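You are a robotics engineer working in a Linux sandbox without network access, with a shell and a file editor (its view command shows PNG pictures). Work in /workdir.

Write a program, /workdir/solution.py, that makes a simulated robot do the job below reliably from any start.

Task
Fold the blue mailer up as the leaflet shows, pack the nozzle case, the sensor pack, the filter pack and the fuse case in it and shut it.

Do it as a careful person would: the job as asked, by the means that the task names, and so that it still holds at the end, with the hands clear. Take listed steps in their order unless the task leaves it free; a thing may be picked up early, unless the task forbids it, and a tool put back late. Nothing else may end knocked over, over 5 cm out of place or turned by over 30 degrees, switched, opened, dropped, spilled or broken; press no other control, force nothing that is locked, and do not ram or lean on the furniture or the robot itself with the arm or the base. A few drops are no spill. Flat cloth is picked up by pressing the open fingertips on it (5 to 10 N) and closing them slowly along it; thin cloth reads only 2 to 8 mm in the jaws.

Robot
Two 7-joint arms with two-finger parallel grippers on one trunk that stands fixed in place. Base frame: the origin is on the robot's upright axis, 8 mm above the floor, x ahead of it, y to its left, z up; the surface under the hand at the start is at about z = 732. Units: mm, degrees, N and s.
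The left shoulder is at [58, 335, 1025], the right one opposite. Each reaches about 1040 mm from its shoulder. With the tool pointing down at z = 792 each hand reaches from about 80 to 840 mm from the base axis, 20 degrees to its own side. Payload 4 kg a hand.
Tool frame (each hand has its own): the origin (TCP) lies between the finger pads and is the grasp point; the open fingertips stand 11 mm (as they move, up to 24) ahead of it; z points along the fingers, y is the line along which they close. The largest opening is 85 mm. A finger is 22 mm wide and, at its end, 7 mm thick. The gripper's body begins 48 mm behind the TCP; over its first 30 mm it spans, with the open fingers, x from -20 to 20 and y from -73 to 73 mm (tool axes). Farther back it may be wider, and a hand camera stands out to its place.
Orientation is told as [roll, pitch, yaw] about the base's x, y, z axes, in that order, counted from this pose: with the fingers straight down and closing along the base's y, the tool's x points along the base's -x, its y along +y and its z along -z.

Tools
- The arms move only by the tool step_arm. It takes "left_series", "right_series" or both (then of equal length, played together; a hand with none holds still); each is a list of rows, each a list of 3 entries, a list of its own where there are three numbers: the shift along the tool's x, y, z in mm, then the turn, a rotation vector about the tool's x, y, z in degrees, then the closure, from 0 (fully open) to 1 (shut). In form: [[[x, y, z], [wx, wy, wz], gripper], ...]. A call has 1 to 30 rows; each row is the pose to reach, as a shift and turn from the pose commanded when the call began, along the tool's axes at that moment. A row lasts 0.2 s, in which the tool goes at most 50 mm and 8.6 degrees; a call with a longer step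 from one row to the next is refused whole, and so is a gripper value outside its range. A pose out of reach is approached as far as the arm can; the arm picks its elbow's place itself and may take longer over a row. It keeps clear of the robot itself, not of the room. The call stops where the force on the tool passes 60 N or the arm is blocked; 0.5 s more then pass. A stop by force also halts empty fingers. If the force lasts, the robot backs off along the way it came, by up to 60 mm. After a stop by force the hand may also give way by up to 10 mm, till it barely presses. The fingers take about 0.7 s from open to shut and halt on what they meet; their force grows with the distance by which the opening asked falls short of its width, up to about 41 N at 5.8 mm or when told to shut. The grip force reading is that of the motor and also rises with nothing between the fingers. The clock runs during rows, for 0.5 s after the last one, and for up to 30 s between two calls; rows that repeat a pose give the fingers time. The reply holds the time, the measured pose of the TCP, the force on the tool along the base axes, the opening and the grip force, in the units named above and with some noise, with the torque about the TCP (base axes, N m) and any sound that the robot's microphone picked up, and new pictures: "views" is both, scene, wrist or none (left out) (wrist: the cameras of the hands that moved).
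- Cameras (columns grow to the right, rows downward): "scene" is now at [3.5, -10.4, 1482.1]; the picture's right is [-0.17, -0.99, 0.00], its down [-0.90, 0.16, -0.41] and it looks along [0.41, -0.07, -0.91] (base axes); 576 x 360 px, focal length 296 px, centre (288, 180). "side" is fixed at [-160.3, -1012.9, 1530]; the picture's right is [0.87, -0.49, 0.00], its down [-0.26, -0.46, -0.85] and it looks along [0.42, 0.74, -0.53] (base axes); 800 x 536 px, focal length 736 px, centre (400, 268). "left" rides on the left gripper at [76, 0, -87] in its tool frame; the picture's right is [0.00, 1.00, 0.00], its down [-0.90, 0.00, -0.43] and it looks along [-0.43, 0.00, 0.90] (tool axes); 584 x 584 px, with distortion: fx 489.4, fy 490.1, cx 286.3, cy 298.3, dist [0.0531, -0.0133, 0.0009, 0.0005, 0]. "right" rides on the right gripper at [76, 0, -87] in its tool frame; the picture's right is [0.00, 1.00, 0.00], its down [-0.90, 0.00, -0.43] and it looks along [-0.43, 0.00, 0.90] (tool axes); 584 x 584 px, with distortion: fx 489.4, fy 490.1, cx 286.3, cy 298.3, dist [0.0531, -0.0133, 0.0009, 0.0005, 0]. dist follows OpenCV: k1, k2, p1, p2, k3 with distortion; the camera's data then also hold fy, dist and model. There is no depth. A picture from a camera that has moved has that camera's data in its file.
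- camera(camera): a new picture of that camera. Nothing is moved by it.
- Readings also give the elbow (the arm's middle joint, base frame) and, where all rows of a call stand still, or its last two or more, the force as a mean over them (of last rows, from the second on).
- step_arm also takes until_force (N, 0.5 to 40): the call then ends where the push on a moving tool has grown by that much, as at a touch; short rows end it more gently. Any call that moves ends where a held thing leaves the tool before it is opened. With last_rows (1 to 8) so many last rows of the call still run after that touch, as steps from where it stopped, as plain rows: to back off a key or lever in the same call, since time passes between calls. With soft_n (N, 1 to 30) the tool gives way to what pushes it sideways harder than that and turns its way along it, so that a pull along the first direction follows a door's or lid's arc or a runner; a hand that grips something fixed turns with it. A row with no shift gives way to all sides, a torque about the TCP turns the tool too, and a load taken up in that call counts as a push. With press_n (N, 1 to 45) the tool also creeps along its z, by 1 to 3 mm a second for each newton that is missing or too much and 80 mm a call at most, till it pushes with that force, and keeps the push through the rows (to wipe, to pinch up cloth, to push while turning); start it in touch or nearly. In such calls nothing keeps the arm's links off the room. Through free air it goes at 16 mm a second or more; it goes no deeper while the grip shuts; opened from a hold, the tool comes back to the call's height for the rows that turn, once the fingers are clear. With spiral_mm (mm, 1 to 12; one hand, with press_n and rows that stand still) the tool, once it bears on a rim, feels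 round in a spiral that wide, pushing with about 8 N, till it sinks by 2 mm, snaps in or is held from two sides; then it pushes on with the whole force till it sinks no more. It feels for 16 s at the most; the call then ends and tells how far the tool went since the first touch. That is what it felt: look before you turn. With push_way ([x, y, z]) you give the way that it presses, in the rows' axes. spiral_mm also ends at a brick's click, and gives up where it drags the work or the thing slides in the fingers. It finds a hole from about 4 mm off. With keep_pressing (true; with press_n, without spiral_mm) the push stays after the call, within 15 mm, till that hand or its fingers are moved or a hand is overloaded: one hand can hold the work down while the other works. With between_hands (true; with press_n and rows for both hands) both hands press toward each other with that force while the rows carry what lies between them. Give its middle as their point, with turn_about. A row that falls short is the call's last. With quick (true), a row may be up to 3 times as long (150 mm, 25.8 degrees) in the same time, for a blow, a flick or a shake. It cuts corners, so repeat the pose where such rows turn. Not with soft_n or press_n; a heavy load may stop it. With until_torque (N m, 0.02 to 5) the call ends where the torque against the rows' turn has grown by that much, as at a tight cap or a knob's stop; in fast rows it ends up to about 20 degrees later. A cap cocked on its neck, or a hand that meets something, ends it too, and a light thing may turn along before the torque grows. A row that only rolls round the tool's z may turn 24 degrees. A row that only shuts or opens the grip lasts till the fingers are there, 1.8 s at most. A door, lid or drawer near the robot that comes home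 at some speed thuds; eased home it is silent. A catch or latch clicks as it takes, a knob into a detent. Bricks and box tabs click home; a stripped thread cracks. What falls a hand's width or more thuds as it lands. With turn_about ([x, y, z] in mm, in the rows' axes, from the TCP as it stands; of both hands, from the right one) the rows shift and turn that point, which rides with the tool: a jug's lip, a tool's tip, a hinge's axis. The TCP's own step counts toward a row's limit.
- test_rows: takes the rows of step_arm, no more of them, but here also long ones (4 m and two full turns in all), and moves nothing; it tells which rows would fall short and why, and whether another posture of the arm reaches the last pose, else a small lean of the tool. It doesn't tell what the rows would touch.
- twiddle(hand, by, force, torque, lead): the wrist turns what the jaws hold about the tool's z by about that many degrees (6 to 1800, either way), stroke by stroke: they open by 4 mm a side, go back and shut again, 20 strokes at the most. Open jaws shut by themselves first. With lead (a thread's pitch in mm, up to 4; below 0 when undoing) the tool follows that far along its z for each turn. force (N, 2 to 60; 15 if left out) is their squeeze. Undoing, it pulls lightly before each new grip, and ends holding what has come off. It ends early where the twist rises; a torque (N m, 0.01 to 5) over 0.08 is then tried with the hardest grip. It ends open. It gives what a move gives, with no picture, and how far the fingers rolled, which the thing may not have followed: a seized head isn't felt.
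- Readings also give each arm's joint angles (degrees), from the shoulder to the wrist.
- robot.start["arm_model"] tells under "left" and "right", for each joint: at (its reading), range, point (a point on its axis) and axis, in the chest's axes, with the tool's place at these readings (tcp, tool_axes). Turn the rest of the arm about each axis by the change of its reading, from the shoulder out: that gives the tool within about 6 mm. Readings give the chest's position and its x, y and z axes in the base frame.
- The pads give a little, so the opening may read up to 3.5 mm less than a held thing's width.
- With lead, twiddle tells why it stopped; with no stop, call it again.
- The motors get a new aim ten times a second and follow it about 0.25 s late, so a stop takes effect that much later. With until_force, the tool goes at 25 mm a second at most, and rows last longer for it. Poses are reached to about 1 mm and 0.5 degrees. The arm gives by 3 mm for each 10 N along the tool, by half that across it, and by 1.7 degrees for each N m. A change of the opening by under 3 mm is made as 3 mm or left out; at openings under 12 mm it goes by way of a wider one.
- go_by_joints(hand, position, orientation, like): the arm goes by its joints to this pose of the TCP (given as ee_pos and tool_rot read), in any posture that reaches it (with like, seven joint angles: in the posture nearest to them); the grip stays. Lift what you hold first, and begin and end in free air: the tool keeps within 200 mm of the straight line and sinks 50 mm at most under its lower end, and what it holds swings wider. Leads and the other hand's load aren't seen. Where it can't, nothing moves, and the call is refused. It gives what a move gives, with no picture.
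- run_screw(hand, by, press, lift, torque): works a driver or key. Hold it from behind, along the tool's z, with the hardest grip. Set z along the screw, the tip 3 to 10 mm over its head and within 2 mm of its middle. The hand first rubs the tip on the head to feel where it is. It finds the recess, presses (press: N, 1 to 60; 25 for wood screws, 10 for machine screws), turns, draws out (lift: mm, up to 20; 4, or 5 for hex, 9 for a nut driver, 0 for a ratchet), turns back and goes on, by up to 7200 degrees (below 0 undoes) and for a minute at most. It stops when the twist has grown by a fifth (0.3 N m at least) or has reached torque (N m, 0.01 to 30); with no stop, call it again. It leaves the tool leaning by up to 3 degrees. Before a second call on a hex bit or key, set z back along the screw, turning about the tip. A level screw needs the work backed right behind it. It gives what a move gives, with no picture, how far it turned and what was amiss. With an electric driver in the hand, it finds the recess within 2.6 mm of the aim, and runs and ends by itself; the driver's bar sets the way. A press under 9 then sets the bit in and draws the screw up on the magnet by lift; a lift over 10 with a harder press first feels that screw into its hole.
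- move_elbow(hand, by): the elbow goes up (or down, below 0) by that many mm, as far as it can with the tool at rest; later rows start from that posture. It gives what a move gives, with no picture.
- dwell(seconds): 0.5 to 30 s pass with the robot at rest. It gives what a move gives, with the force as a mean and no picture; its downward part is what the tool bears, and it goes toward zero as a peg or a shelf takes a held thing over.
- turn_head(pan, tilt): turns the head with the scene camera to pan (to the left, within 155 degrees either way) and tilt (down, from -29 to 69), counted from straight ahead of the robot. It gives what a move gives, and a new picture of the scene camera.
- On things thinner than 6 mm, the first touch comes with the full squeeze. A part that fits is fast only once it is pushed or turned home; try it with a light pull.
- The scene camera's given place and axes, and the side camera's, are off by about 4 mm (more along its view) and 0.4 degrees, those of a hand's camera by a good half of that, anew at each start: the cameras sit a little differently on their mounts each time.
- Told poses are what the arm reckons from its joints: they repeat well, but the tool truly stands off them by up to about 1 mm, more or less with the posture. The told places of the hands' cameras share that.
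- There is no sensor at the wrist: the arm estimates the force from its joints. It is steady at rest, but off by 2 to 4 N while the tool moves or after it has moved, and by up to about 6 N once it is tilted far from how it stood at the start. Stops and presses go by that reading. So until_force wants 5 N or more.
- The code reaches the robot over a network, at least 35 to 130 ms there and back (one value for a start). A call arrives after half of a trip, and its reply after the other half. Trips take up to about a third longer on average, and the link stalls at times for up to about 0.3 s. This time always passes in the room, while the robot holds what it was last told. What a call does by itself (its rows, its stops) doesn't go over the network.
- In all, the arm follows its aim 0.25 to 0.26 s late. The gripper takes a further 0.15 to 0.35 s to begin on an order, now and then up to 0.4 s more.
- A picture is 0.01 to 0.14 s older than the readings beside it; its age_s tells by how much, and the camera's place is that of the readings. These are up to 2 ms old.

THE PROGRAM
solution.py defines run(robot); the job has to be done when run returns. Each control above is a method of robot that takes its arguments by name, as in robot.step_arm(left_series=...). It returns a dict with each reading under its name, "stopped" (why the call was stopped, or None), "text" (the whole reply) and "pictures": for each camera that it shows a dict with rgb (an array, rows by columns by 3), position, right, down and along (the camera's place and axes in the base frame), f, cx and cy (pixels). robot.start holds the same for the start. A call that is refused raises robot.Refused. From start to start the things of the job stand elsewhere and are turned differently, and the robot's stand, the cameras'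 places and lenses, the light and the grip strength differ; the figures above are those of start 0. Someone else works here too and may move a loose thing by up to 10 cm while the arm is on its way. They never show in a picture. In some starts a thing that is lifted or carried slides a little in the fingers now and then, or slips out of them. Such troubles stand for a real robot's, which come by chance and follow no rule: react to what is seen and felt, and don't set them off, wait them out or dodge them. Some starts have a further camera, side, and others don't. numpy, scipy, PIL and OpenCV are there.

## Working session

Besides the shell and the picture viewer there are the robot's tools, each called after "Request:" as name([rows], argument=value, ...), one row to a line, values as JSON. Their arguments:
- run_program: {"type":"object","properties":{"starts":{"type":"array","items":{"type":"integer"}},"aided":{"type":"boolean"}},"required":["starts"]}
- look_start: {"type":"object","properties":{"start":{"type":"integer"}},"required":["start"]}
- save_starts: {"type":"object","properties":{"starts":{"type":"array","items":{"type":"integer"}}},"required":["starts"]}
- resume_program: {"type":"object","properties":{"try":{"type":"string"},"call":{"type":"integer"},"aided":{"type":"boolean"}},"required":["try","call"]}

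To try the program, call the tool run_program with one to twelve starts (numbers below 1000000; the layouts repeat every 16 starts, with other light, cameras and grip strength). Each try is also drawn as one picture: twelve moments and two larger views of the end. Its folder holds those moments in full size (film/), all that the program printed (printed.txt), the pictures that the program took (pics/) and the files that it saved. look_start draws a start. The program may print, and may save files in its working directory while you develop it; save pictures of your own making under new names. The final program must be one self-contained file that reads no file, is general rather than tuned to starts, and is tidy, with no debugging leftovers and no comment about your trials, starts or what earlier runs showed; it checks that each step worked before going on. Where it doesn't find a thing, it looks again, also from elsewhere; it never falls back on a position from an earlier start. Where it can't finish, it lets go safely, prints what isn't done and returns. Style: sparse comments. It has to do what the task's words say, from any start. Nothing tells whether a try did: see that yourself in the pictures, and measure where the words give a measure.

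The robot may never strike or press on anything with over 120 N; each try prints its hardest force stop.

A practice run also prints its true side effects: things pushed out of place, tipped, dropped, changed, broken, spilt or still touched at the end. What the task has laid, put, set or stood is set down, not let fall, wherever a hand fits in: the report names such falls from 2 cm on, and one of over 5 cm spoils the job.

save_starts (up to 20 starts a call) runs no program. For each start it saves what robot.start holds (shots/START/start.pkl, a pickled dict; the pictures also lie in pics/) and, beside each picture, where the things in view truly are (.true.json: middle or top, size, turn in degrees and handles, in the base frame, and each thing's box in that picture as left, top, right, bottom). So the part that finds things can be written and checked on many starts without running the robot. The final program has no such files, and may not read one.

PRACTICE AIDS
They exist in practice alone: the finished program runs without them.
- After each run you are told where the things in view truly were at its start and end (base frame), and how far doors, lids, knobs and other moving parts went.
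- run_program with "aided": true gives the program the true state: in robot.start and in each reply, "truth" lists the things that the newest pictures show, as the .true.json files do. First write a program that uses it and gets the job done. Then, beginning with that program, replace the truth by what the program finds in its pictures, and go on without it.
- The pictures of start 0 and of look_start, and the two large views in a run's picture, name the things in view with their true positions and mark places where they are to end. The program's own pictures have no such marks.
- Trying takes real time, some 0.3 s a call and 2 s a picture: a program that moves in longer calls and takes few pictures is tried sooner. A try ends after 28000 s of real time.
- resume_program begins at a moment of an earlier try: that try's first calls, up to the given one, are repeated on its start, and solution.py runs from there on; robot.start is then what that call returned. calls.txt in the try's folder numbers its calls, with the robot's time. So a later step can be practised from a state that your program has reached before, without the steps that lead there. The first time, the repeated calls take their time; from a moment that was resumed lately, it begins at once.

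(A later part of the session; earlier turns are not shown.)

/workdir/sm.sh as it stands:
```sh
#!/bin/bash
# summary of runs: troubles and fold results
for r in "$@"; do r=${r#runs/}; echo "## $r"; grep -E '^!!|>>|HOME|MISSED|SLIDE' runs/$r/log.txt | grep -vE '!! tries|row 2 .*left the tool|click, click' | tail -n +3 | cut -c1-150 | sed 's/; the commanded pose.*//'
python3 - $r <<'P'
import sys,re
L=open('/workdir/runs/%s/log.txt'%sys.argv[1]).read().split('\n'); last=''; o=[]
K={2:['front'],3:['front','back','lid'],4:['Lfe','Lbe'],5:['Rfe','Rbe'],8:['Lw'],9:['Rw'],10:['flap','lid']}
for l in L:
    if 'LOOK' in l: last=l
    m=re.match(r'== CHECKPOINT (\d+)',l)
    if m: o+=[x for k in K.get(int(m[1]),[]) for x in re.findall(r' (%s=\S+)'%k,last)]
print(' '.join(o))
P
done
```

```bash
cd /workdir && ls && ./sm.sh runs/073* | head -150
```

```text
__pycache__
b.sh
c1.py
c2.py
cfg.json
cl2.py
clash.py
dbg.py
dev.py
ds.py
e1.py
e10.py
e2.py
e3.py
e4.py
e5.py
e6.py
e7.py
e8.py
e9.py
ed.py
fold.py
keep
l2.sh
l3.sh
lg.sh
lib.py
lint.py
mk.sh
model.py
mont.py
o16.py
p1_arms.py
p2_model.py
p3_vision.py
p4_job.py
p5_sides.py
p6_lid.py
p9_run.py
pics
r.py
r_lid.py
r_roll.py
runs
shots
sm.sh
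solution.py
start0
t.py
t1.py
t2.py
t3.py
tr.py
tv.py
v
vis.py
## 073_start0
    >> ELBOW 171 right 211,-85,1332
    >> ELBOW 172 right 211,-85,1332
  SLIDE -1.2 -0.2,0.9,-1.4 tilt 0
  SLIDE -1.3 0.1,-0.3,-2.9 tilt 0
  SLIDE -1.0 -0.5,0.8,-1.8 tilt 0
  SLIDE -1.2 -1.1,0.5,-0.9 tilt 0
front=86/84 front=86/84 back=85/84 lid=-33/-33 Lfe=95/92 Lbe=93/92 Rfe=95/93 Rbe=95/92 Lw=91/85 Rw=92/89 flap=67/65 lid=-28/-28
## 073_start1
  SEE 37 l MISSED sensor pack
    >> ELBOW 157 left 174,55,1323
    >> ELBOW 158 left 174,55,1323
    >> ELBOW 179 right 194,-79,1335
    >> ELBOW 180 right 195,-79,1335
  SLIDE 0.4 -0.6,0.2,-1.5 tilt 0
  SLIDE -1.9 -1.8,0.7,-2.1 tilt 0
  SLIDE -0.6 -0.1,-0.6,-2.7 tilt 0
  SLIDE -3.4 -2.2,-0.9,-2.5 tilt 0
    >> 468 stopped in row 10 (left hand): the held thing left the tool
    >> 473 stopped in row 3 (right hand): the held thing left the tool
!! Setback: the flap has missed the inside of the front wall
!! Setback: the mailer has moved
front=86/84 front=86/84 back=85/84 lid=-34/-34 Lfe=94/91 Lbe=94/92 Rfe=95/92 Rbe=96/93 Lw=95/88 Rw=86/83 flap=55/52 lid=-31/-31
## 073_start10
    >> ELBOW 143 left 172,48,1316
    >> ELBOW 144 left 172,48,1316
    >> ELBOW 165 right 197,-78,1333
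    >> ELBOW 166 right 197,-79,1333
  SLIDE 0.4 -0.9,0.1,0.8 tilt 0
  SLIDE -1.6 0.3,-0.4,-2.5 tilt 0
  SLIDE -0.8 -1.6,-0.2,-2.8 tilt 0
  SLIDE -1.7 -2.4,0.2,-1.8 tilt 0
front=86/84 front=86/84 back=83/83 lid=-30/-32 Lfe=95/92 Lbe=93/92 Rfe=95/93 Rbe=96/90 Lw=93/88 Rw=92/90 flap=54/52 lid=-29/-29
## 073_start11
!! Setback: the views of the blank disagree
  HOME left 25,26,2,79,-1,75,-113 -> -45,13,-27,104,7,64,15
  HOME right 24,26,3,80,-1,74,-111 -> -45,14,-28,104,7,64,15
!! Setback: the views of the blank disagree
  HOME left 26,26,3,79,-2,75,-112 -> -44,13,-27,104,7,64,15
  HOME right 24,25,4,81,-2,74,-110 -> -44,13,-26,104,6,64,15
!! Setback: the views of the blank disagree
  HOME left 25,26,2,78,-1,75,-113 -> -44,13,-26,104,6,64,16
  HOME right 24,26,2,80,-1,74,-110 -> -44,14,-27,104,7,64,15
  SEE 104 l MISSED filter pack
  SEE 106 l noz 554,310 e0,-0 sen 693,256 e1,0 MISSED filter pack
  SEE 112 l MISSED filter pack
  SEE 114 l noz 554,310 e-0,-0 MISSED filter pack
  SEE 116 l noz 554,310 e0,0 sen 692,256 e0,0 MISSED filter pack
  SEE 118 l MISSED filter pack
  SEE 121 r noz 555,309 e1,-1 MISSED filter pack
    >> ELBOW 251 left 177,45,1312
    >> ELBOW 252 left 177,45,1312
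    >> ELBOW 273 right 204,-75,1327
    >> ELBOW 274 right 204,-75,1327
  SLIDE -1.8 -0.5,0.2,-2.4 tilt 0
  SLIDE -1.4 -0.3,0.6,-2.2 tilt 0
  SLIDE -1.7 -2.1,1.0,-1.7 tilt 0
  SLIDE -1.3 -0.5,0.4,-2.9 tilt 0
front=87/84 front=87/84 back=84/83 lid=-33/-32 Lfe=94/91 Lbe=95/92 Rfe=95/93 Rbe=96/92 Lw=91/85 Rw=91/87 flap=58/52 lid=-31/-31
## 073_start14
!! Setback: the views of the blank disagree
  HOME left 21,27,2,74,-0,78,-110 -> -45,14,-28,104,7,64,15
  HOME right 24,29,1,71,-1,80,-114 -> -46,14,-28,104,7,64,15
    >> ELBOW 204 right 198,-67,1323
    >> ELBOW 205 right 199,-68,1323
    >> 286 right hand out of reach, approached as far as the arm can: row 6 (row 6: joint 6 at its end (1 is at the shoulder); short by 9.0 mm and 1.0
!! Setback: a pose is out of reach
    >> 287 right hand out of reach, approached as far as the arm can: row 5 (row 5: joint 6 at its end (1 is at the shoulder); short by 7.0 mm and 0.0
    >> 294 right hand out of reach, approached as far as the arm can: row 6 (row 6: joint 6 at its end (1 is at the shoulder); short by 8.0 mm and 1.0
!! Setback: a pose is out of reach
    >> 295 right hand out of reach, approached as far as the arm can: row 5 (row 5: joint 6 at its end (1 is at the shoulder); short by 6.0 mm and 0.0
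    >> 302 right hand out of reach, approached as far as the arm can: row 6 (row 6: joint 6 at its end (1 is at the shoulder); short by 9.0 mm and 1.0
!! Setback: a pose is out of reach
    >> 303 right hand out of reach, approached as far as the arm can: row 5 (row 5: joint 6 at its end (1 is at the shoulder); short by 5.0 mm and 0.0
    >> 310 right hand out of reach, approached as far as the arm can: row 6 (row 6: joint 6 at its end (1 is at the shoulder); short by 9.0 mm and 1.0
!! Setback: a pose is out of reach
    >> 311 right hand out of reach, approached as far as the arm can: row 5 (row 5: joint 6 at its end (1 is at the shoulder); short by 7.0 mm and 0.0
    >> 318 right hand out of reach, approached as far as the arm can: row 6 (row 6: joint 6 at its end (1 is at the shoulder); short by 9.0 mm and 1.0
!! Setback: a pose is out of reach
    >> 319 right hand out of reach, approached as far as the arm can: row 5 (row 5: joint 6 at its end (1 is at the shoulder); short by 5.0 mm and 0.0
    >> 326 right hand out of reach, approached as far as the arm can: row 6 (row 6: joint 6 at its end (1 is at the shoulder); short by 9.0 mm and 1.0
!! Setback: a pose is out of reach
    >> 327 right hand out of reach, approached as far as the arm can: row 5 (row 5: joint 6 at its end (1 is at the shoulder); short by 6.0 mm and 0.0
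!! FAILED bend the left wing
front=85/83 front=85/83 back=84/81 lid=-33/-28 Lfe=94/91 Lbe=95/91 Rfe=92/93 Rbe=93/91
## 073_start2
    >> ELBOW 162 left 176,49,1315
    >> ELBOW 163 left 176,49,1315
    >> ELBOW 184 right 201,-80,1332
    >> ELBOW 185 right 201,-80,1332
    >> 217 stopped in row 6 (left hand): the held thing left the tool
  SLIDE -0.8 -0.1,0.3,-1.2 tilt 0
  SLIDE -0.1 1.7,0.3,-2.5 tilt 0
  SLIDE -2.2 -2.3,-0.9,-1.3 tilt 0
  SLIDE -0.1 -0.1,-0.6,-2.0 tilt 0
front=85/84 front=86/84 back=85/85 lid=-34/-34 Lfe=93/90 Lbe=95/92 Rfe=92/92 Rbe=93/91 Lw=88/83 Rw=91/90 flap=55/52 lid=-32/-32
## 073_start4
    >> ELBOW 172 left 199,74,1329
    >> ELBOW 173 left 199,74,1329
    >> ELBOW 194 right 203,-79,1331
    >> ELBOW 195 right 203,-79,1331
  SLIDE -2.4 -0.6,1.6,-1.7 tilt 0
  SLIDE -2.4 0.1,0.8,-2.7 tilt 0
    >> 402 stopped in row 10 (left hand): the held thing left the tool
!! Setback: stopped in row 10 (left hand): the held thing left the tool
  SLIDE -1.1 0.5,-0.2,-1.3 tilt 0
  SLIDE -0.7 -2.3,-0.5,-1.0 tilt 0
    >> 481 stopped in row 10 (left hand): the held thing left the tool
    >> 482 stopped in row 1 (right hand): the held thing left the tool
    >> 485 stopped in row 11 (right hand): the held thing left the tool
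    >> 488 stopped in row 3 (right hand): the held thing left the tool
!! Setback: the flap has missed the inside of the front wall
!! Setback: the mailer has moved
!! Setback: the mailer has moved
    >> 545 stopped in row 10 (left hand): the held thing left the tool
    >> 548 stopped in row 3 (right hand): the held thing left the tool
    >> 551 stopped in row 3 (right hand): the held thing left the tool
!! Setback: the flap has missed the inside of the front wall
!! Setback: the mailer does not look as expected
    >> 564 stopped in row 18 (left hand): the held thing left the tool
    >> 565 stopped in row 7 (left hand): the held thing left the tool
    >> 566 stopped in row 1 (left hand): the held thing left the tool
!! Setback: the mailer has moved
    >> 603 stopped in row 3 (left hand): the held thing left the tool
    >> 604 stopped in row 3 (right hand): the held thing left the tool
    >> 606 stopped in row 4 (right hand): the held thing left the tool
    >> 609 stopped in row 3 (right hand): the held thing left the tool
!! Setback: the flap has missed the inside of the front wall
!! FAILED shut the lid
front=86/84 front=86/84 back=83/84 lid=-31/-32 Lfe=95/91 Lbe=96/91 Rfe=95/94 Rbe=94/90 Lw=87/82 Rw=94/88 flap=52/51 lid=-30/-31
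## 073_start5
  SEE 100 l MISSED sensor pack
    >> ELBOW 160 left 206,81,1331
    >> ELBOW 161 left 206,81,1331
    >> ELBOW 182 right 197,-72,1327
    >> ELBOW 183 right 197,-72,1328
!! Setback: the fingers find nothing to press on
  SLIDE -2.0 -0.3,1.3,-1.3 tilt 0
    >> 389 stopped in row 10 (left hand): the held thing left the tool
!! Setback: stopped in row 10 (left hand): the held thing left the tool
  SLIDE -3.1 0.0,1.2,-2.7 tilt 0
  SLIDE -1.3 -2.6,-0.4,-0.8 tilt 0
  SLIDE 0.5 -1.2,-0.3,-0.5 tilt 0
front=86/83 front=87/83 back=83/82 lid=-33/-31 Lfe=94/90 Lbe=93/92 Rfe=94/94 Rbe=96/90 Lw=92/86 Rw=94/88 flap=57/52 lid=-29/-29
## 073_start6
    >> ELBOW 175 left 177,62,1328
    >> ELBOW 176 left 178,63,1328
    >> ELBOW 197 right 200,-89,1340
    >> ELBOW 198 right 200,-88,1340
  SLIDE -2.5 -1.2,0.2,-1.8 tilt 0Exception ignored on flushing sys.stdout:
BrokenPipeError: [Errno 32] Broken pipe
```

```bash
cd /workdir && cat p1_arms.py p2_model.py
```

```text
"""Folds the blue mailer, packs the four spares in it and shuts it."""
import itertools
import re
from contextlib import suppress
from functools import partial

import cv2
import numpy as np
from scipy import ndimage, optimize
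from scipy.spatial import cKDTree
from scipy.spatial.transform import Rotation

HANDS = ('left', 'right')
OTHER = {'left': 'right', 'right': 'left'}
SIDE = {'left': -1, 'right': 1}
X, Y, Z = np.eye(3)
DOWN = np.diag([-1., 1., -1.])
LOWEST_BEARING = {'left': -215, 'right': -145}
SHOULDER = np.array([58., 335.])


class Setback(Exception):
    """A step did not go as planned."""


def vec(*a):
    return np.array(a, float)


def cosd(a):
    return np.cos(np.radians(a))


def sind(a):
    return np.sin(np.radians(a))


def wrapped(a, period=360):
    return (a + period / 2) % period - period / 2


def turn(axis, degrees=1):
    return cv2.Rodrigues(np.radians(degrees) * np.asarray(axis, float))[0]


def grip_axes(camera_bearing, lean_x=0, lean_y=0):
    """Fingers down, the camera at the given bearing, then the wrist leant towards +x and +y."""
    return turn(X, -lean_y) @ turn(Y, lean_x) @ turn(Z, camera_bearing - 180) @ DOWN


def stretch(hand, points):
    return np.linalg.norm(np.asarray(points)[..., :2] - SHOULDER * (1, -SIDE[hand]), axis=-1)


def tip_ahead(width):
    return np.sqrt(57.5 ** 2 - (width / 2 - 5.7) ** 2) - 33.2


class Pose:
    """A hand: the point between its fingertips, its axes and its opening."""

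    def __init__(self, tip, R, w):
        self.tip, self.R, self.w = np.array(tip, float), R, float(w)

    @property
    def tcp(self):
        return self.tip - tip_ahead(self.w) * self.R[:, 2]

    def moved(self, shift):
        return Pose(self.tip + shift, self.R, self.w)

    def raised(self, dz):
        return self.moved(Z * dz)

    def opened(self, w):
        return Pose(self.tip, self.R, w)

    def turned(self, point, axis, degrees):
        T = turn(axis, degrees)
        return Pose(point + T @ (self.tip - point), T @ self.R, self.w)

    def angles(self, hand):
        """The lean as a level rotation vector, and the camera's bearing within the wrist's range."""
        z = self.R[:, 2]
        lean = np.cross(-Z, z)
        lean *= np.degrees(np.arccos(np.clip(-z[2], -1, 1))) / max(np.linalg.norm(lean), 1e-9)
        x = turn(-lean) @ self.R[:, 0]
        low = LOWEST_BEARING[hand]
        return vec(lean[0], lean[1], (np.degrees(np.arctan2(x[1], x[0])) - low) % 360 + low)

    def towards(self, other, t, hand):
        a = self.angles(hand) * (1 - t) + other.angles(hand) * t
        return Pose(self.tip + (other.tip - self.tip) * t, turn([a[0], a[1], 0]) @ grip_axes(a[2]),
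                    self.w + (other.w - self.w) * t)


class Frame:
    def __init__(self, origin, yaw):
        self.origin, self.yaw, self.R = np.array(origin, float), yaw, turn(Z, yaw)

    def at(self, *point):
        return self.origin + self.R @ vec(*point)

    def local(self, point):
        return self.R.T @ (point - self.origin)

    def put(self, pose):
        return Pose(self.at(*pose.tip), self.R @ pose.R, pose.w)

    def get(self, pose):
        return Pose(self.local(pose.tip), self.R.T @ pose.R, pose.w)

    def towards(self, other, t):
        return Frame(self.origin + (other.origin - self.origin) * t, self.yaw + wrapped(other.yaw - self.yaw) * t)


class Arms:
    """Moves the hands through poses and keeps track of what they were last told."""

    def __init__(self, robot):
        self.robot, self.last, self.clicks, self.carrier = robot, robot.start, 0, None
        self.aim = {hand: self.measured(hand) for hand in HANDS}

    def measured(self, hand, w=None):
        R = Rotation.from_euler('xyz', self.last[hand + '_tool_rot'], degrees=True).as_matrix() @ DOWN
        w = np.clip(self.last[hand + '_grip_width'], 0, 85) if w is None else w
        return Pose(np.array(self.last[hand + '_ee_pos']) + tip_ahead(w) * R[:, 2], R, w)

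    def load(self, hand):
        return self.last[hand + '_wrist_force'][2]

    def wait(self, seconds):
        self.last = self.robot.dwell(seconds=seconds)

    def settle(self, hand):
        """In free air a hand stands where it was told to, which tells its aim after a stop."""
        there = self.measured(hand, self.aim[hand].w)
        if np.linalg.norm(there.tip - self.aim[hand].tip) > 2.5 or np.abs(there.R - self.aim[hand].R).max() > 0.02:
            self.aim[hand] = there

    def row(self, hand, pose):
        aim = self.aim[hand]
        return [(aim.R.T @ (pose.tcp - aim.tcp)).tolist(),
                Rotation.from_matrix(aim.R.T @ pose.R).as_rotvec(degrees=True).tolist(),
                float(np.clip(1 - pose.w / 85, 0, 1))]

    def play(self, paths):
        for i in range(0, len(next(iter(paths.values()))), 30):
            part = {hand: path[i:i + 30] for hand, path in paths.items()}
            self.last = self.robot.step_arm(**{hand + '_series': [self.row(hand, pose) for pose in path]
                                               for hand, path in part.items()})
            self.clicks += self.last['text'].count('click')
            self.aim.update({hand: path[-1] for hand, path in part.items()})
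            stopped = self.last['stopped']
            if stopped or 'short by' in self.last['text']:
                self.aim.update({hand: self.measured(hand, self.aim[hand].w) for hand in (HANDS if stopped else part)})
                # Card that the fingers only pressed on also counts as a held thing.
                let_go = re.search(r'row (\d+).*left the tool', self.last['text'])
                if let_go and not self.carrier:
                    return self.go({hand: path[i + int(let_go[1]):] or path[-1:] for hand, path in paths.items()})
                miss = max(np.linalg.norm(self.aim[hand].tip - path[-1].tip) for hand, path in part.items())
                if stopped or miss > 8:
                    raise Setback(stopped or 'a pose is out of reach')

    def go(self, ways, speed=200):
        """Takes one or both hands through lists of poses, in step with each other."""
        ways = {hand: [self.aim[hand]] + way for hand, way in ways.items()}
        paths = {hand: [] for hand in ways}
        for k in range(1, max(map(len, ways.values()))):
            legs = {hand: (way[min(k, len(way)) - 1], way[min(k, len(way) - 1)]) for hand, way in ways.items()}
            rows = int(np.ceil(max(max(np.linalg.norm(b.tip - a.tip) / min(36, speed * 0.2),
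                                       np.linalg.norm(b.tcp - a.tcp) / 42,
                                       np.linalg.norm(b.angles(hand) - a.angles(hand)) / 7.5, 1)
                                   for hand, (a, b) in legs.items()) - 1e-6))
            for hand, (a, b) in legs.items():
                paths[hand] += [a.towards(b, (i + 1) / rows, hand) for i in range(rows)]
        self.play(paths)


# The mailer's frame: origin under the middle of its base, x along its length, y towards the lid.
CARD = 2.8
PACKS = {'nozzle case': (62, 36, 16), 'sensor pack': (72, 28, 17), 'filter pack': (56, 36, 16),
         'fuse case': (54, 42, 16)}
PACK_HUES = {'nozzle case': (22, 8), 'sensor pack': (49, 8), 'filter pack': (140, 25), 'fuse case': (0, 10)}
LABEL_MARGIN = 6.5
# Where each pack is set down in the box, and whether it is gripped by its ends.
SPOTS = {'nozzle case': ((-41, 4), False), 'sensor pack': ((42, 4), False), 'filter pack': ((4, 26), True),
         'fuse case': ((4, -17), True)}


def both_halves(points):
    return points + [(-x, y) for x, y in points]


def blank_panels():
    """Each panel's parent, a point on its crease, the way it runs from there and its flat outline."""
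    panels = {
        'base': (None, (0, 0), Y, both_halves([(98, -56.5), (98, 56.5)])),
        'front': ('base', (0, -56.5), -Y, both_halves([(95, -113.5), (95, -56.5)])),
        'back': ('base', (0, 56.5), Y, both_halves([(95, 56.5), (95, 113.5)])),
        'lid': ('back', (0, 113.5), Y, both_halves([(87, 113.5), (87, 222.8)])),
        'flap': ('lid', (0, 222.8), Y, both_halves([(83, 222.8), (83, 257), (77, 268), (66, 274)])),
    }
    for hand, side in SIDE.items():
        for part, parent, outline in (
                ('outer', 'base', [(98, -58.5), (155.6, -58.5), (155.6, 58.5), (98, 58.5)]),
                ('top', hand + ' outer', [(155.6, -54.5), (162.2, -54.5), (162.2, 54.5), (155.6, 54.5)]),
                ('inner', hand + ' top', [(162.2, -54.5), (217.8, -51), (217.8, 51), (162.2, 54.5)]),
                ('front ear', 'front', [(95, -112.5), (123, -110.5), (148, -95), (148, -59), (95, -59)]),
                ('back ear', 'back', [(95, 112.5), (123, 110.5), (148, 95), (148, 59), (95, 59)]),
                ('wing', 'lid', [(87, 116), (94, 116.5), (103, 121), (113, 129.5), (123, 142.5), (135.2, 163.5),
                                 (135.2, 200), (87, 217.5)])):
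            panels[f'{hand} {part}'] = (parent, (outline[0][0] * side, 0), X * side,
                                        [(x * side, y) for x, y in outline])
    return panels


PANELS = blank_panels()
EARS = [name for name in PANELS if 'ear' in name]
CORNERS = {name: np.array([(x, y, z) for x, y in panel[3] for z in (0, CARD)]) for name, panel in PANELS.items()}


def mailer_frame(state):
    return Frame([state['x'], state['y'], state['z']], state['yaw'])


def panel_corners(state):
    """The corners of every panel in the base frame, for the mailer's place and crease angles."""
    frame = mailer_frame(state)
    placed = {None: (frame.R, frame.origin)}
    for name, (parent, crease, out, _) in PANELS.items():
        R, origin = placed[parent]
        pivot, bent = vec(*crease, CARD / 2), R @ turn((out[1], -out[0], 0), state[name])
        placed[name] = bent, origin + (R - bent) @ pivot
    return [CORNERS[name] @ placed[name][0].T + placed[name][1] for name in PANELS]


class Pack(Frame):
    """A pack as it lies: the middle of its underside, its yaw, and its length, width and height."""

    def __init__(self, origin, yaw, size):
        super().__init__(origin, yaw)
        self.size = vec(*size)

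    def corners(self):
        return np.vstack([rectangle(self, *self.size[:2], z) for z in (0, self.size[2])])


def rectangle(place, length, width, z=0):
    return np.array([place.at(i * length / 2, j * width / 2, z) for i, j in ((1, 1), (1, -1), (-1, -1), (-1, 1))])


def edge_points(solids):
    """Points along the edges and diagonals of solids that are given by their corners."""
    ends = np.array([pair for corners in solids for pair in itertools.combinations(corners, 2)]).reshape(-1, 2, 3)
    return np.linspace(ends[:, 0], ends[:, 1], 30).reshape(-1, 3)


def clearance(pose, solids):
    """How far a gripper, taken as a few blocks, stays from some solids."""
    points = (edge_points(solids) - pose.tip) @ pose.R * (1, 1, -1)
    points[:, 1], pad = np.abs(points[:, 1]), pose.w / 2
    blocks = [((-11, pad, 0), (11, pad + 7, 38)), ((-7, pad, 6), (7, pad + 12.5, 44)), ((-14, pad, 44), (14, pad + 31, 60)),
              ((-19, 0, 60), (19, 60 + 0.3 * pad, 105)), ((-58, 0, 95), (90, 40, 330))]
    return min(np.linalg.norm(points - np.clip(points, low, high), axis=1).min(initial=99) for low, high in blocks)


class Crease:
    """A hinge through point; its panel runs along out when flat and folds towards up."""

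    def __init__(self, point, out, up=Z):
        self.point, self.out, self.up = np.array(point, float), out, up

    def along(self, angle):
        return cosd(angle) * self.out + sind(angle) * self.up

    def behind(self, angle):
        return self.along(angle - 90)

    def face(self, angle, radius):
        return self.point + radius * self.along(angle) + 1.3 * self.behind(angle)

    def finger(self, corner, slope):
        """Shut fingers that rise at slope from their leading corner, with the camera behind them."""
        x, z = self.behind(slope), -self.along(slope)
        return Pose(corner + 11 * x, np.array([x, np.cross(z, x), z]).T, 0)
```

```bash
cd /workdir && cat p3_vision.py
```

```text
class Plan:
    """A level map of a part of the room; its columns run along x and its rows along y."""

    def __init__(self, low, high, step):
        self.low, self.step = np.array(low[:2], float), step
        self.grid = np.stack(np.meshgrid(np.arange(low[0], high[0], step), np.arange(low[1], high[1], step)), -1)

    def cell(self, points):
        return (np.asarray(points)[..., :2] - self.low) / self.step

    def place(self, cell):
        return self.low + np.asarray(cell) * self.step

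    def read(self, image, point):
        return sampled(image, np.round(self.cell(point))[None, None])[0, 0]

    def distances(self, mask):
        return ndimage.distance_transform_edt(~mask) * self.step if mask.any() else np.full(mask.shape, np.inf)

    def cover(self, shapes):
        return filled(self.grid.shape[:2], [self.cell(shape) for shape in shapes])


ROOM = Plan((0, -760), (1100, 760), 4)


def filled(size, shapes):
    mask = np.zeros(size, np.uint8)
    for shape in shapes:
        cv2.fillConvexPoly(mask, cv2.convexHull(np.int32(np.round(shape * 16))), 1, shift=4)
    return mask > 0


def sampled(image, pixels):
    pixels = np.float32(pixels)
    return cv2.remap(np.float32(image), pixels[..., 0], pixels[..., 1], cv2.INTER_LINEAR)


def blueness(rgb):
    logs = np.log(cv2.GaussianBlur(np.float32(rgb), (0, 0), 0.8) + 8)
    return logs[..., 2] - logs[..., 0]


def colour_cast(camera, rgb):
    """How blue grey things look: the open fingers for a hand camera, else the palest things in view."""
    if camera in HANDS:
        return np.median(blueness(rgb)[-130:-20, np.r_[10:60, -60:-10]])
    return np.median(blueness(rgb)[rgb.min(2) >= np.percentile(rgb.min(2), 85)])


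class View:
    """A picture freed of lens distortion, with its pixels sorted into card, table and neither."""

    def __init__(self, camera, picture, cast, backdrop=np.False_):
        self.camera, self.position = camera, np.array(picture['position'])
        self.axes = np.array([picture['right'], picture['down'], picture['along']]).T
        self.K = np.array([[picture['f'], 0, picture['cx']], [0, picture.get('fy', picture['f']), picture['cy']],
                           [0, 0, 1]])
        self.rgb = cv2.undistort(np.uint8(picture['rgb']), self.K, np.array(picture.get('dist', [0.] * 5)))
        self.tint = blueness(self.rgb) - cast
        self.card = ndimage.binary_opening(self.tint > 0.28, np.ones((2, 2))) & ~backdrop
        self.table = (self.tint < -0.16) & (self.rgb[..., 0] > 35)
        self.vote = np.float32(self.card) - self.table
        self.cuts = np.minimum(cv2.morphologyEx(self.tint, cv2.MORPH_BLACKHAT, np.ones((11, 11))), 1.2)
        self.edges, self.normals = self.card_edges()

    def placed(self, state):
        """The camera's place and axes, set right by what is known of its mount."""
        fix = [state.get((self.camera, i), 0) for i in range(6)]
        return self.position + self.axes @ fix[:3], self.axes @ turn(fix[3:])

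    def project(self, points, state):
        position, axes = self.placed(state)
        seen = (points - position) @ (axes @ self.K.T)
        return seen[..., :2] / np.maximum(seen[..., 2:], 20)

    def on_level(self, pixels, z, state):
        position, axes = self.placed(state)
        rays = np.c_[pixels, np.ones(len(pixels))] @ (axes @ np.linalg.inv(self.K)).T
        return (position + rays * (z - position[2]) / np.minimum(rays[:, 2:], -0.05))[:, :2]

    def laid_on(self, plan, image, z, state):
        return sampled(image, self.project(np.insert(plan.grid * 1., 2, z, axis=2), state))

    def card_edges(self):
        """Points where card borders on table, finer than a pixel, and their outward normals."""
        rows, columns = np.nonzero(self.card & ~ndimage.binary_erosion(self.card))
        slope = np.gradient(cv2.GaussianBlur(np.float32(self.card), (0, 0), 1.5))
        normals = -np.c_[slope[1][rows, columns], slope[0][rows, columns]]
        size = np.linalg.norm(normals, axis=1)
        points, normals = np.c_[columns, rows][size > 0.1][:30000], (normals[size > 0.1] / size[size > 0.1, None])[:30000]
        if not len(points):
            return points, normals
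        steps = np.arange(-2, 4.1, 0.5)
        lines = points[:, None] + steps[:, None] * normals[:, None]
        red = np.float32(self.rgb[..., 0])
        rise = np.maximum(np.diff(sampled(red - 0.4 * self.rgb[..., 2], lines)), 0) ** 2 + 1e-6
        offset = rise @ (steps[1:] - 0.25) / rise.sum(1)
        keep = sampled(self.table | (~self.card & (red > 140)), lines)[:, -2:].min(1) > 0.7
        return (points + offset[:, None] * normals)[keep], normals[keep]

    def outlines(self, state, corners=None):
        corners = corners or panel_corners(state)
        return np.split(self.project(np.vstack(corners), state), np.cumsum([len(c) for c in corners[:-1]]))

    def pair_edges(self, state, reach):
        """Pairs the card's edge points with the sides of the model's silhouette that they lie near."""
        outlines = self.outlines(state)
        pixels, inside = np.vstack(outlines), filled(self.card.shape, outlines)
        firsts = np.cumsum([0] + [len(o) for o in outlines])
        hulls = [cv2.convexHull(np.float32(o), returnPoints=False)[:, 0] + first for o, first in zip(outlines, firsts)]
        sides = np.vstack([np.c_[hull, np.roll(hull, -1)] for hull in hulls])
        runs = pixels[sides[:, 1]] - pixels[sides[:, 0]]
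        lengths = np.linalg.norm(runs, axis=1) + 1e-6
        counts = np.clip(lengths, 1, 800).astype(int)
        which = np.repeat(np.arange(len(sides)), counts)
        share = np.concatenate([(np.arange(n) + 0.5) / n for n in counts])
        points = pixels[sides[which, 0]] + share[:, None] * runs[which]
        normals = (runs[:, ::-1] * (1, -1) / lengths[:, None])[which]
        beyond = np.round(points + 2 * normals).astype(int)
        rim = ((beyond >= 0) & (beyond < self.card.shape[::-1])).all(1)
        rim[rim] = ~inside[beyond[rim, 1], beyond[rim, 0]]
        distance, nearest = cKDTree(np.c_[points, normals * reach * 1.4][rim]).query(
            np.c_[self.edges, self.normals * reach * 1.4])
        near = distance < reach
        return self.edges[near], sides[which[rim][nearest[near]]]


def edge_gaps(views, pairs, state):
    corners, gaps = np.vstack(panel_corners(state)), []
    for view, (points, sides) in zip(views, pairs):
        pixels = view.project(corners, state)
        run, off = pixels[sides[:, 1]] - pixels[sides[:, 0]], points - pixels[sides[:, 0]]
        gaps.append((off[:, 0] * run[:, 1] - off[:, 1] * run[:, 0]) / (np.linalg.norm(run, axis=1) + 1e-6))
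    return np.concatenate(gaps)


def refined(views, state, loose):
    """Fits the model's silhouette to the card's edges. loose tells how far each free figure may be off."""
    names, spread = list(loose), np.array(list(loose.values()), float)
    first = np.array([state.get(name, 0.) for name in names], float)
    values = first.copy()
    for reach in (16, 16, 10, 10, 6, 4, 3, 3):
        state = {**state, **dict(zip(names, values))}
        pairs = [view.pair_edges(state, reach if view.camera in HANDS else max(reach / 3, 2.5)) for view in views]
        gaps = edge_gaps(views, pairs, state)
        slopes = np.array([(edge_gaps(views, pairs, {**state, name: state[name] + 0.05}) - gaps) / 0.05
                           for name in names])
        weighted = slopes * 0.03 / (1 + (4 * gaps / reach) ** 2)
        values -= np.linalg.solve(weighted @ slopes.T + np.diag(spread ** -2),
                                  weighted @ gaps + (values - first) / spread ** 2)
    return {**state, **dict(zip(names, values))}


def support(views, state):
    corners = panel_corners(state)
    return sum(view.vote[::2, ::2][filled(view.vote[::2, ::2].shape, [o / 2 for o in view.outlines(state, corners)])].sum()
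               * (1 if view.camera in HANDS else 8) for view in views)


def best_angles(views, state, choices):
    """Tries every mix of the given crease angles; those believed so far stay unless others fit plainly better."""
    trials = [{**state, **dict(zip(choices, mix))} for mix in itertools.product(*choices.values())]
    return max(state, *trials, key=lambda trial: support(views, trial) + 40 * (trial is state))


def fitted(views, state, searches):
    creases = [name for name in ('front', 'back', 'lid', 'flap') if state[name]] + list(itertools.chain(*searches))
    for _ in range(3):
        before = state
        for choices in searches:
            state = best_angles(views, state, choices)
        state = refined(views, state, {**dict.fromkeys(creases, 8), 'x': 15, 'y': 15, 'yaw': 8})
        if max(abs(state[name] - before[name]) for name in ('x', 'y', 'yaw')) < 3:
            break
    return state


def ear_angle(views, state, ear):
    """An ear's angle and how plainly it shows: over the blue base only its brown cut edge is seen."""
    wall = PANELS[ear][0]

    def plainness(angles):
        corners = panel_corners({**state, ear: angles[0], wall: angles[1]})[list(PANELS).index(ear)]
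        rim = (corners[::2] + corners[1::2]) / 2
        return sum(sampled(view.cuts, view.project(np.linspace(rim[:3], rim[1:4], 12), state)).mean() for view in views)

    best = max(itertools.product(range(0, 131, 4), [state[wall]]), key=plainness)
    best = max(itertools.product(best[0] + np.arange(-8, 9), best[1] + np.arange(-6, 7, 1.5)), key=plainness)
    return best[0], plainness(best)


def best_place(view, state, yaws):
    """Slides the model's shadow on the table, as the camera would cast it, over the picture."""
    votes, eye = view.laid_on(ROOM, view.vote, state['z'], state), view.placed(state)[0]
    patch, found = Plan((-340, -340), (340, 340), ROOM.step), []
    votes = np.pad(votes, len(patch.grid) // 2)
    for yaw in yaws:
        shadows = [eye + (c - eye) * (eye[2] - state['z']) / (eye[2] - c[:, 2:]) - vec(state['x'], state['y'], 0)
                   for c in panel_corners({**state, 'yaw': yaw})]
        _, score, _, cell = cv2.minMaxLoc(cv2.matchTemplate(votes, np.float32(patch.cover(shadows)), cv2.TM_CCORR))
        found.append((score, *ROOM.place(cell), yaw))
    return {**state, **dict(zip(('x', 'y', 'yaw'), max(found)[1:]))}


def misfit(view, state):
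    """Table seen inside the model and card seen just outside it, as a share of the card seen inside."""
    inside = filled(view.card.shape, view.outlines(state))
    outside = ndimage.distance_transform_edt(~inside)
    wrong = (view.table & ndimage.binary_erosion(inside)) | (view.card & (outside > 1) & (outside < 12))
    return (wrong.sum() + 5) / ((view.card & inside).sum() + 5)


def table_map(view, state):
    """The table's top on the room's map, and the part of it that large things such as the leaflet take up."""
    bare = view.laid_on(ROOM, view.table, state['z'], state) > 0.5
    parts, _ = ndimage.label(ndimage.binary_opening(bare, iterations=3))
    largest = parts == np.bincount(parts[parts > 0]).argmax()
    top = filled(bare.shape, [np.argwhere(largest)[:, ::-1]])
    mailer = ndimage.binary_dilation(ROOM.cover(panel_corners(state)), iterations=4)
    taken = top & ~bare & ~mailer
    return top, ndimage.binary_dilation(ndimage.binary_opening(taken, np.ones((25, 25))), iterations=6, mask=taken)


def outlines_above(image, levels, least_area):
    for level in levels:
        contours, tree = cv2.findContours(np.uint8(image > level), cv2.RETR_CCOMP, cv2.CHAIN_APPROX_SIMPLE)
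        for i, contour in enumerate(contours):
            if tree[0, i, 3] < 0 and len(contour) > 3 and cv2.contourArea(hull := cv2.convexHull(contour)) > least_area:
                yield np.float32(hull[:, 0])


def level_rectangle(view, state, outline, z):
    """The rectangle round an outline that lies at height z: its place, its sides and how well it is filled."""
    points = np.float32(view.on_level(outline, z, state))
    centre, (a, b), yaw = cv2.minAreaRect(points)
    return Frame([*centre, z], yaw + 90 * (a < b)), vec(max(a, b), min(a, b)), cv2.contourArea(points) / (a * b + 1e-6)


def hue_error(hue, name):
    return wrapped(hue - PACK_HUES[name][0]) / PACK_HUES[name][1]


def labelled_packs(view, state, floor):
    """Packs that lie label up, known by the label's size and the colour round it."""
    zoom, slack = (1, 1) if view.camera in HANDS else (3, 3.5)
    pale = cv2.resize(cv2.morphologyEx(view.rgb.min(2), cv2.MORPH_CLOSE, np.ones((3, 3))), None, fx=zoom, fy=zoom)
    for outline in outlines_above(pale, np.geomspace(30, 240, 25), 150):
        place, sides, fill = level_rectangle(view, state, (outline + 0.5) / zoom - 0.5, floor + 16)
        if not (35 < sides[0] < 85 and 12 < sides[1] < 55):
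            continue
        label = np.linspace(place.origin, rectangle(place, *sides - 4), 12)
        white = np.percentile(sampled(view.rgb, view.project(label, state)), 70, axis=(0, 1)) + 1
        for name, (length, width, height) in PACKS.items():
            corners = rectangle(place, length - 3, width - 3, height - 15 - slack)
            rim = sampled(view.rgb, view.project(np.linspace(corners, np.roll(corners, 1, 0), 12), state))
            rim = rim.reshape(-1, 3) / white
            colour = np.median(rim[np.argsort(rim.min(1))[:14]], axis=0)
            hue, strength, _ = cv2.cvtColor(np.float32(colour)[None, None], cv2.COLOR_RGB2HSV)[0, 0]
            errors = np.r_[(sides + LABEL_MARGIN - (length, width)) / 1.5, (1 - fill) / 0.05] / slack
            doubt = errors @ errors + hue_error(hue, name) ** 2
            if doubt < 12 and strength > 0.2:
                yield doubt, name, Pack(place.at(0, 0, -16), place.yaw, PACKS[name])


def coloured_outlines(view, name):
    """Outlines of what has a pack's hue, cut out at several strengths of colour."""
    hue, strength, light = cv2.split(cv2.cvtColor(cv2.GaussianBlur(np.float32(view.rgb), (0, 0), 0.8), cv2.COLOR_RGB2HSV))
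    strength[(np.abs(hue_error(hue, name)) > 1.7) | (light < 20)] = 0
    return outlines_above(cv2.medianBlur(strength, 3), np.arange(0.08, 0.85, 0.06), 1200 if view.camera in HANDS else 120)


def box_fit(view, state, outline, corners_at):
    """The three figures that lay a box's outline best on a seen one, and how much of the two is not shared."""
    def apart(figures):
        model = cv2.convexHull(np.float32(view.project(corners_at(*figures), state)))
        shared = max(cv2.intersectConvexConvex(model, outline)[0], 0)
        return 1 - shared / (cv2.contourArea(model) + cv2.contourArea(outline) - shared)

    fit = optimize.minimize(apart, np.zeros(3), method='Nelder-Mead',
                            options={'initial_simplex': 5 * np.eye(4, 3), 'xatol': 0.2, 'fatol': 0.002})
    return fit.fun, tuple(fit.x)


def coloured_packs(view, state, floor, name):
    """A pack that lies on any face, known by its colour and its outline."""
    length, width, height = PACKS[name]
    for outline in coloured_outlines(view, name):
        for size in ((length, width, height), (length, height, width)):
            place, sides, _ = level_rectangle(view, state, outline, floor + size[2] / 2)
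            if (sides > vec(*size[:2]) - 6).all() and (sides < vec(*size[:2]) + 1.2 * size[2]).all():
                def pack(x, y, yaw):
                    return Pack(place.at(x, y, -size[2] / 2), place.yaw + yaw, size)

                for quarter in (0, 90):
                    apart, (x, y, yaw) = box_fit(view, state, outline, lambda x, y, yaw: pack(x, y, yaw + quarter).corners())
                    if apart < (0.11 if size[2] == height else 0.07):
                        yield 12 + apart, name, pack(x, y, yaw + quarter)


def find_packs(view, state, possible, wanted):
    """The packs seen at places that are possible; wanted ones are found without a label too."""
    floor, packs = state['z'] + CARD / 2, {}

    def take(candidates):
        for _, name, pack in sorted(candidates, key=lambda found: found[0]):
            if (name not in packs and possible(pack.origin)
                    and all(np.linalg.norm(pack.origin - other.origin) > 20 for other in packs.values())):
                packs[name] = pack

    take(labelled_packs(view, state, floor))
    take([found for name in wanted if name not in packs for found in coloured_packs(view, state, floor, name)])
    return packs
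```

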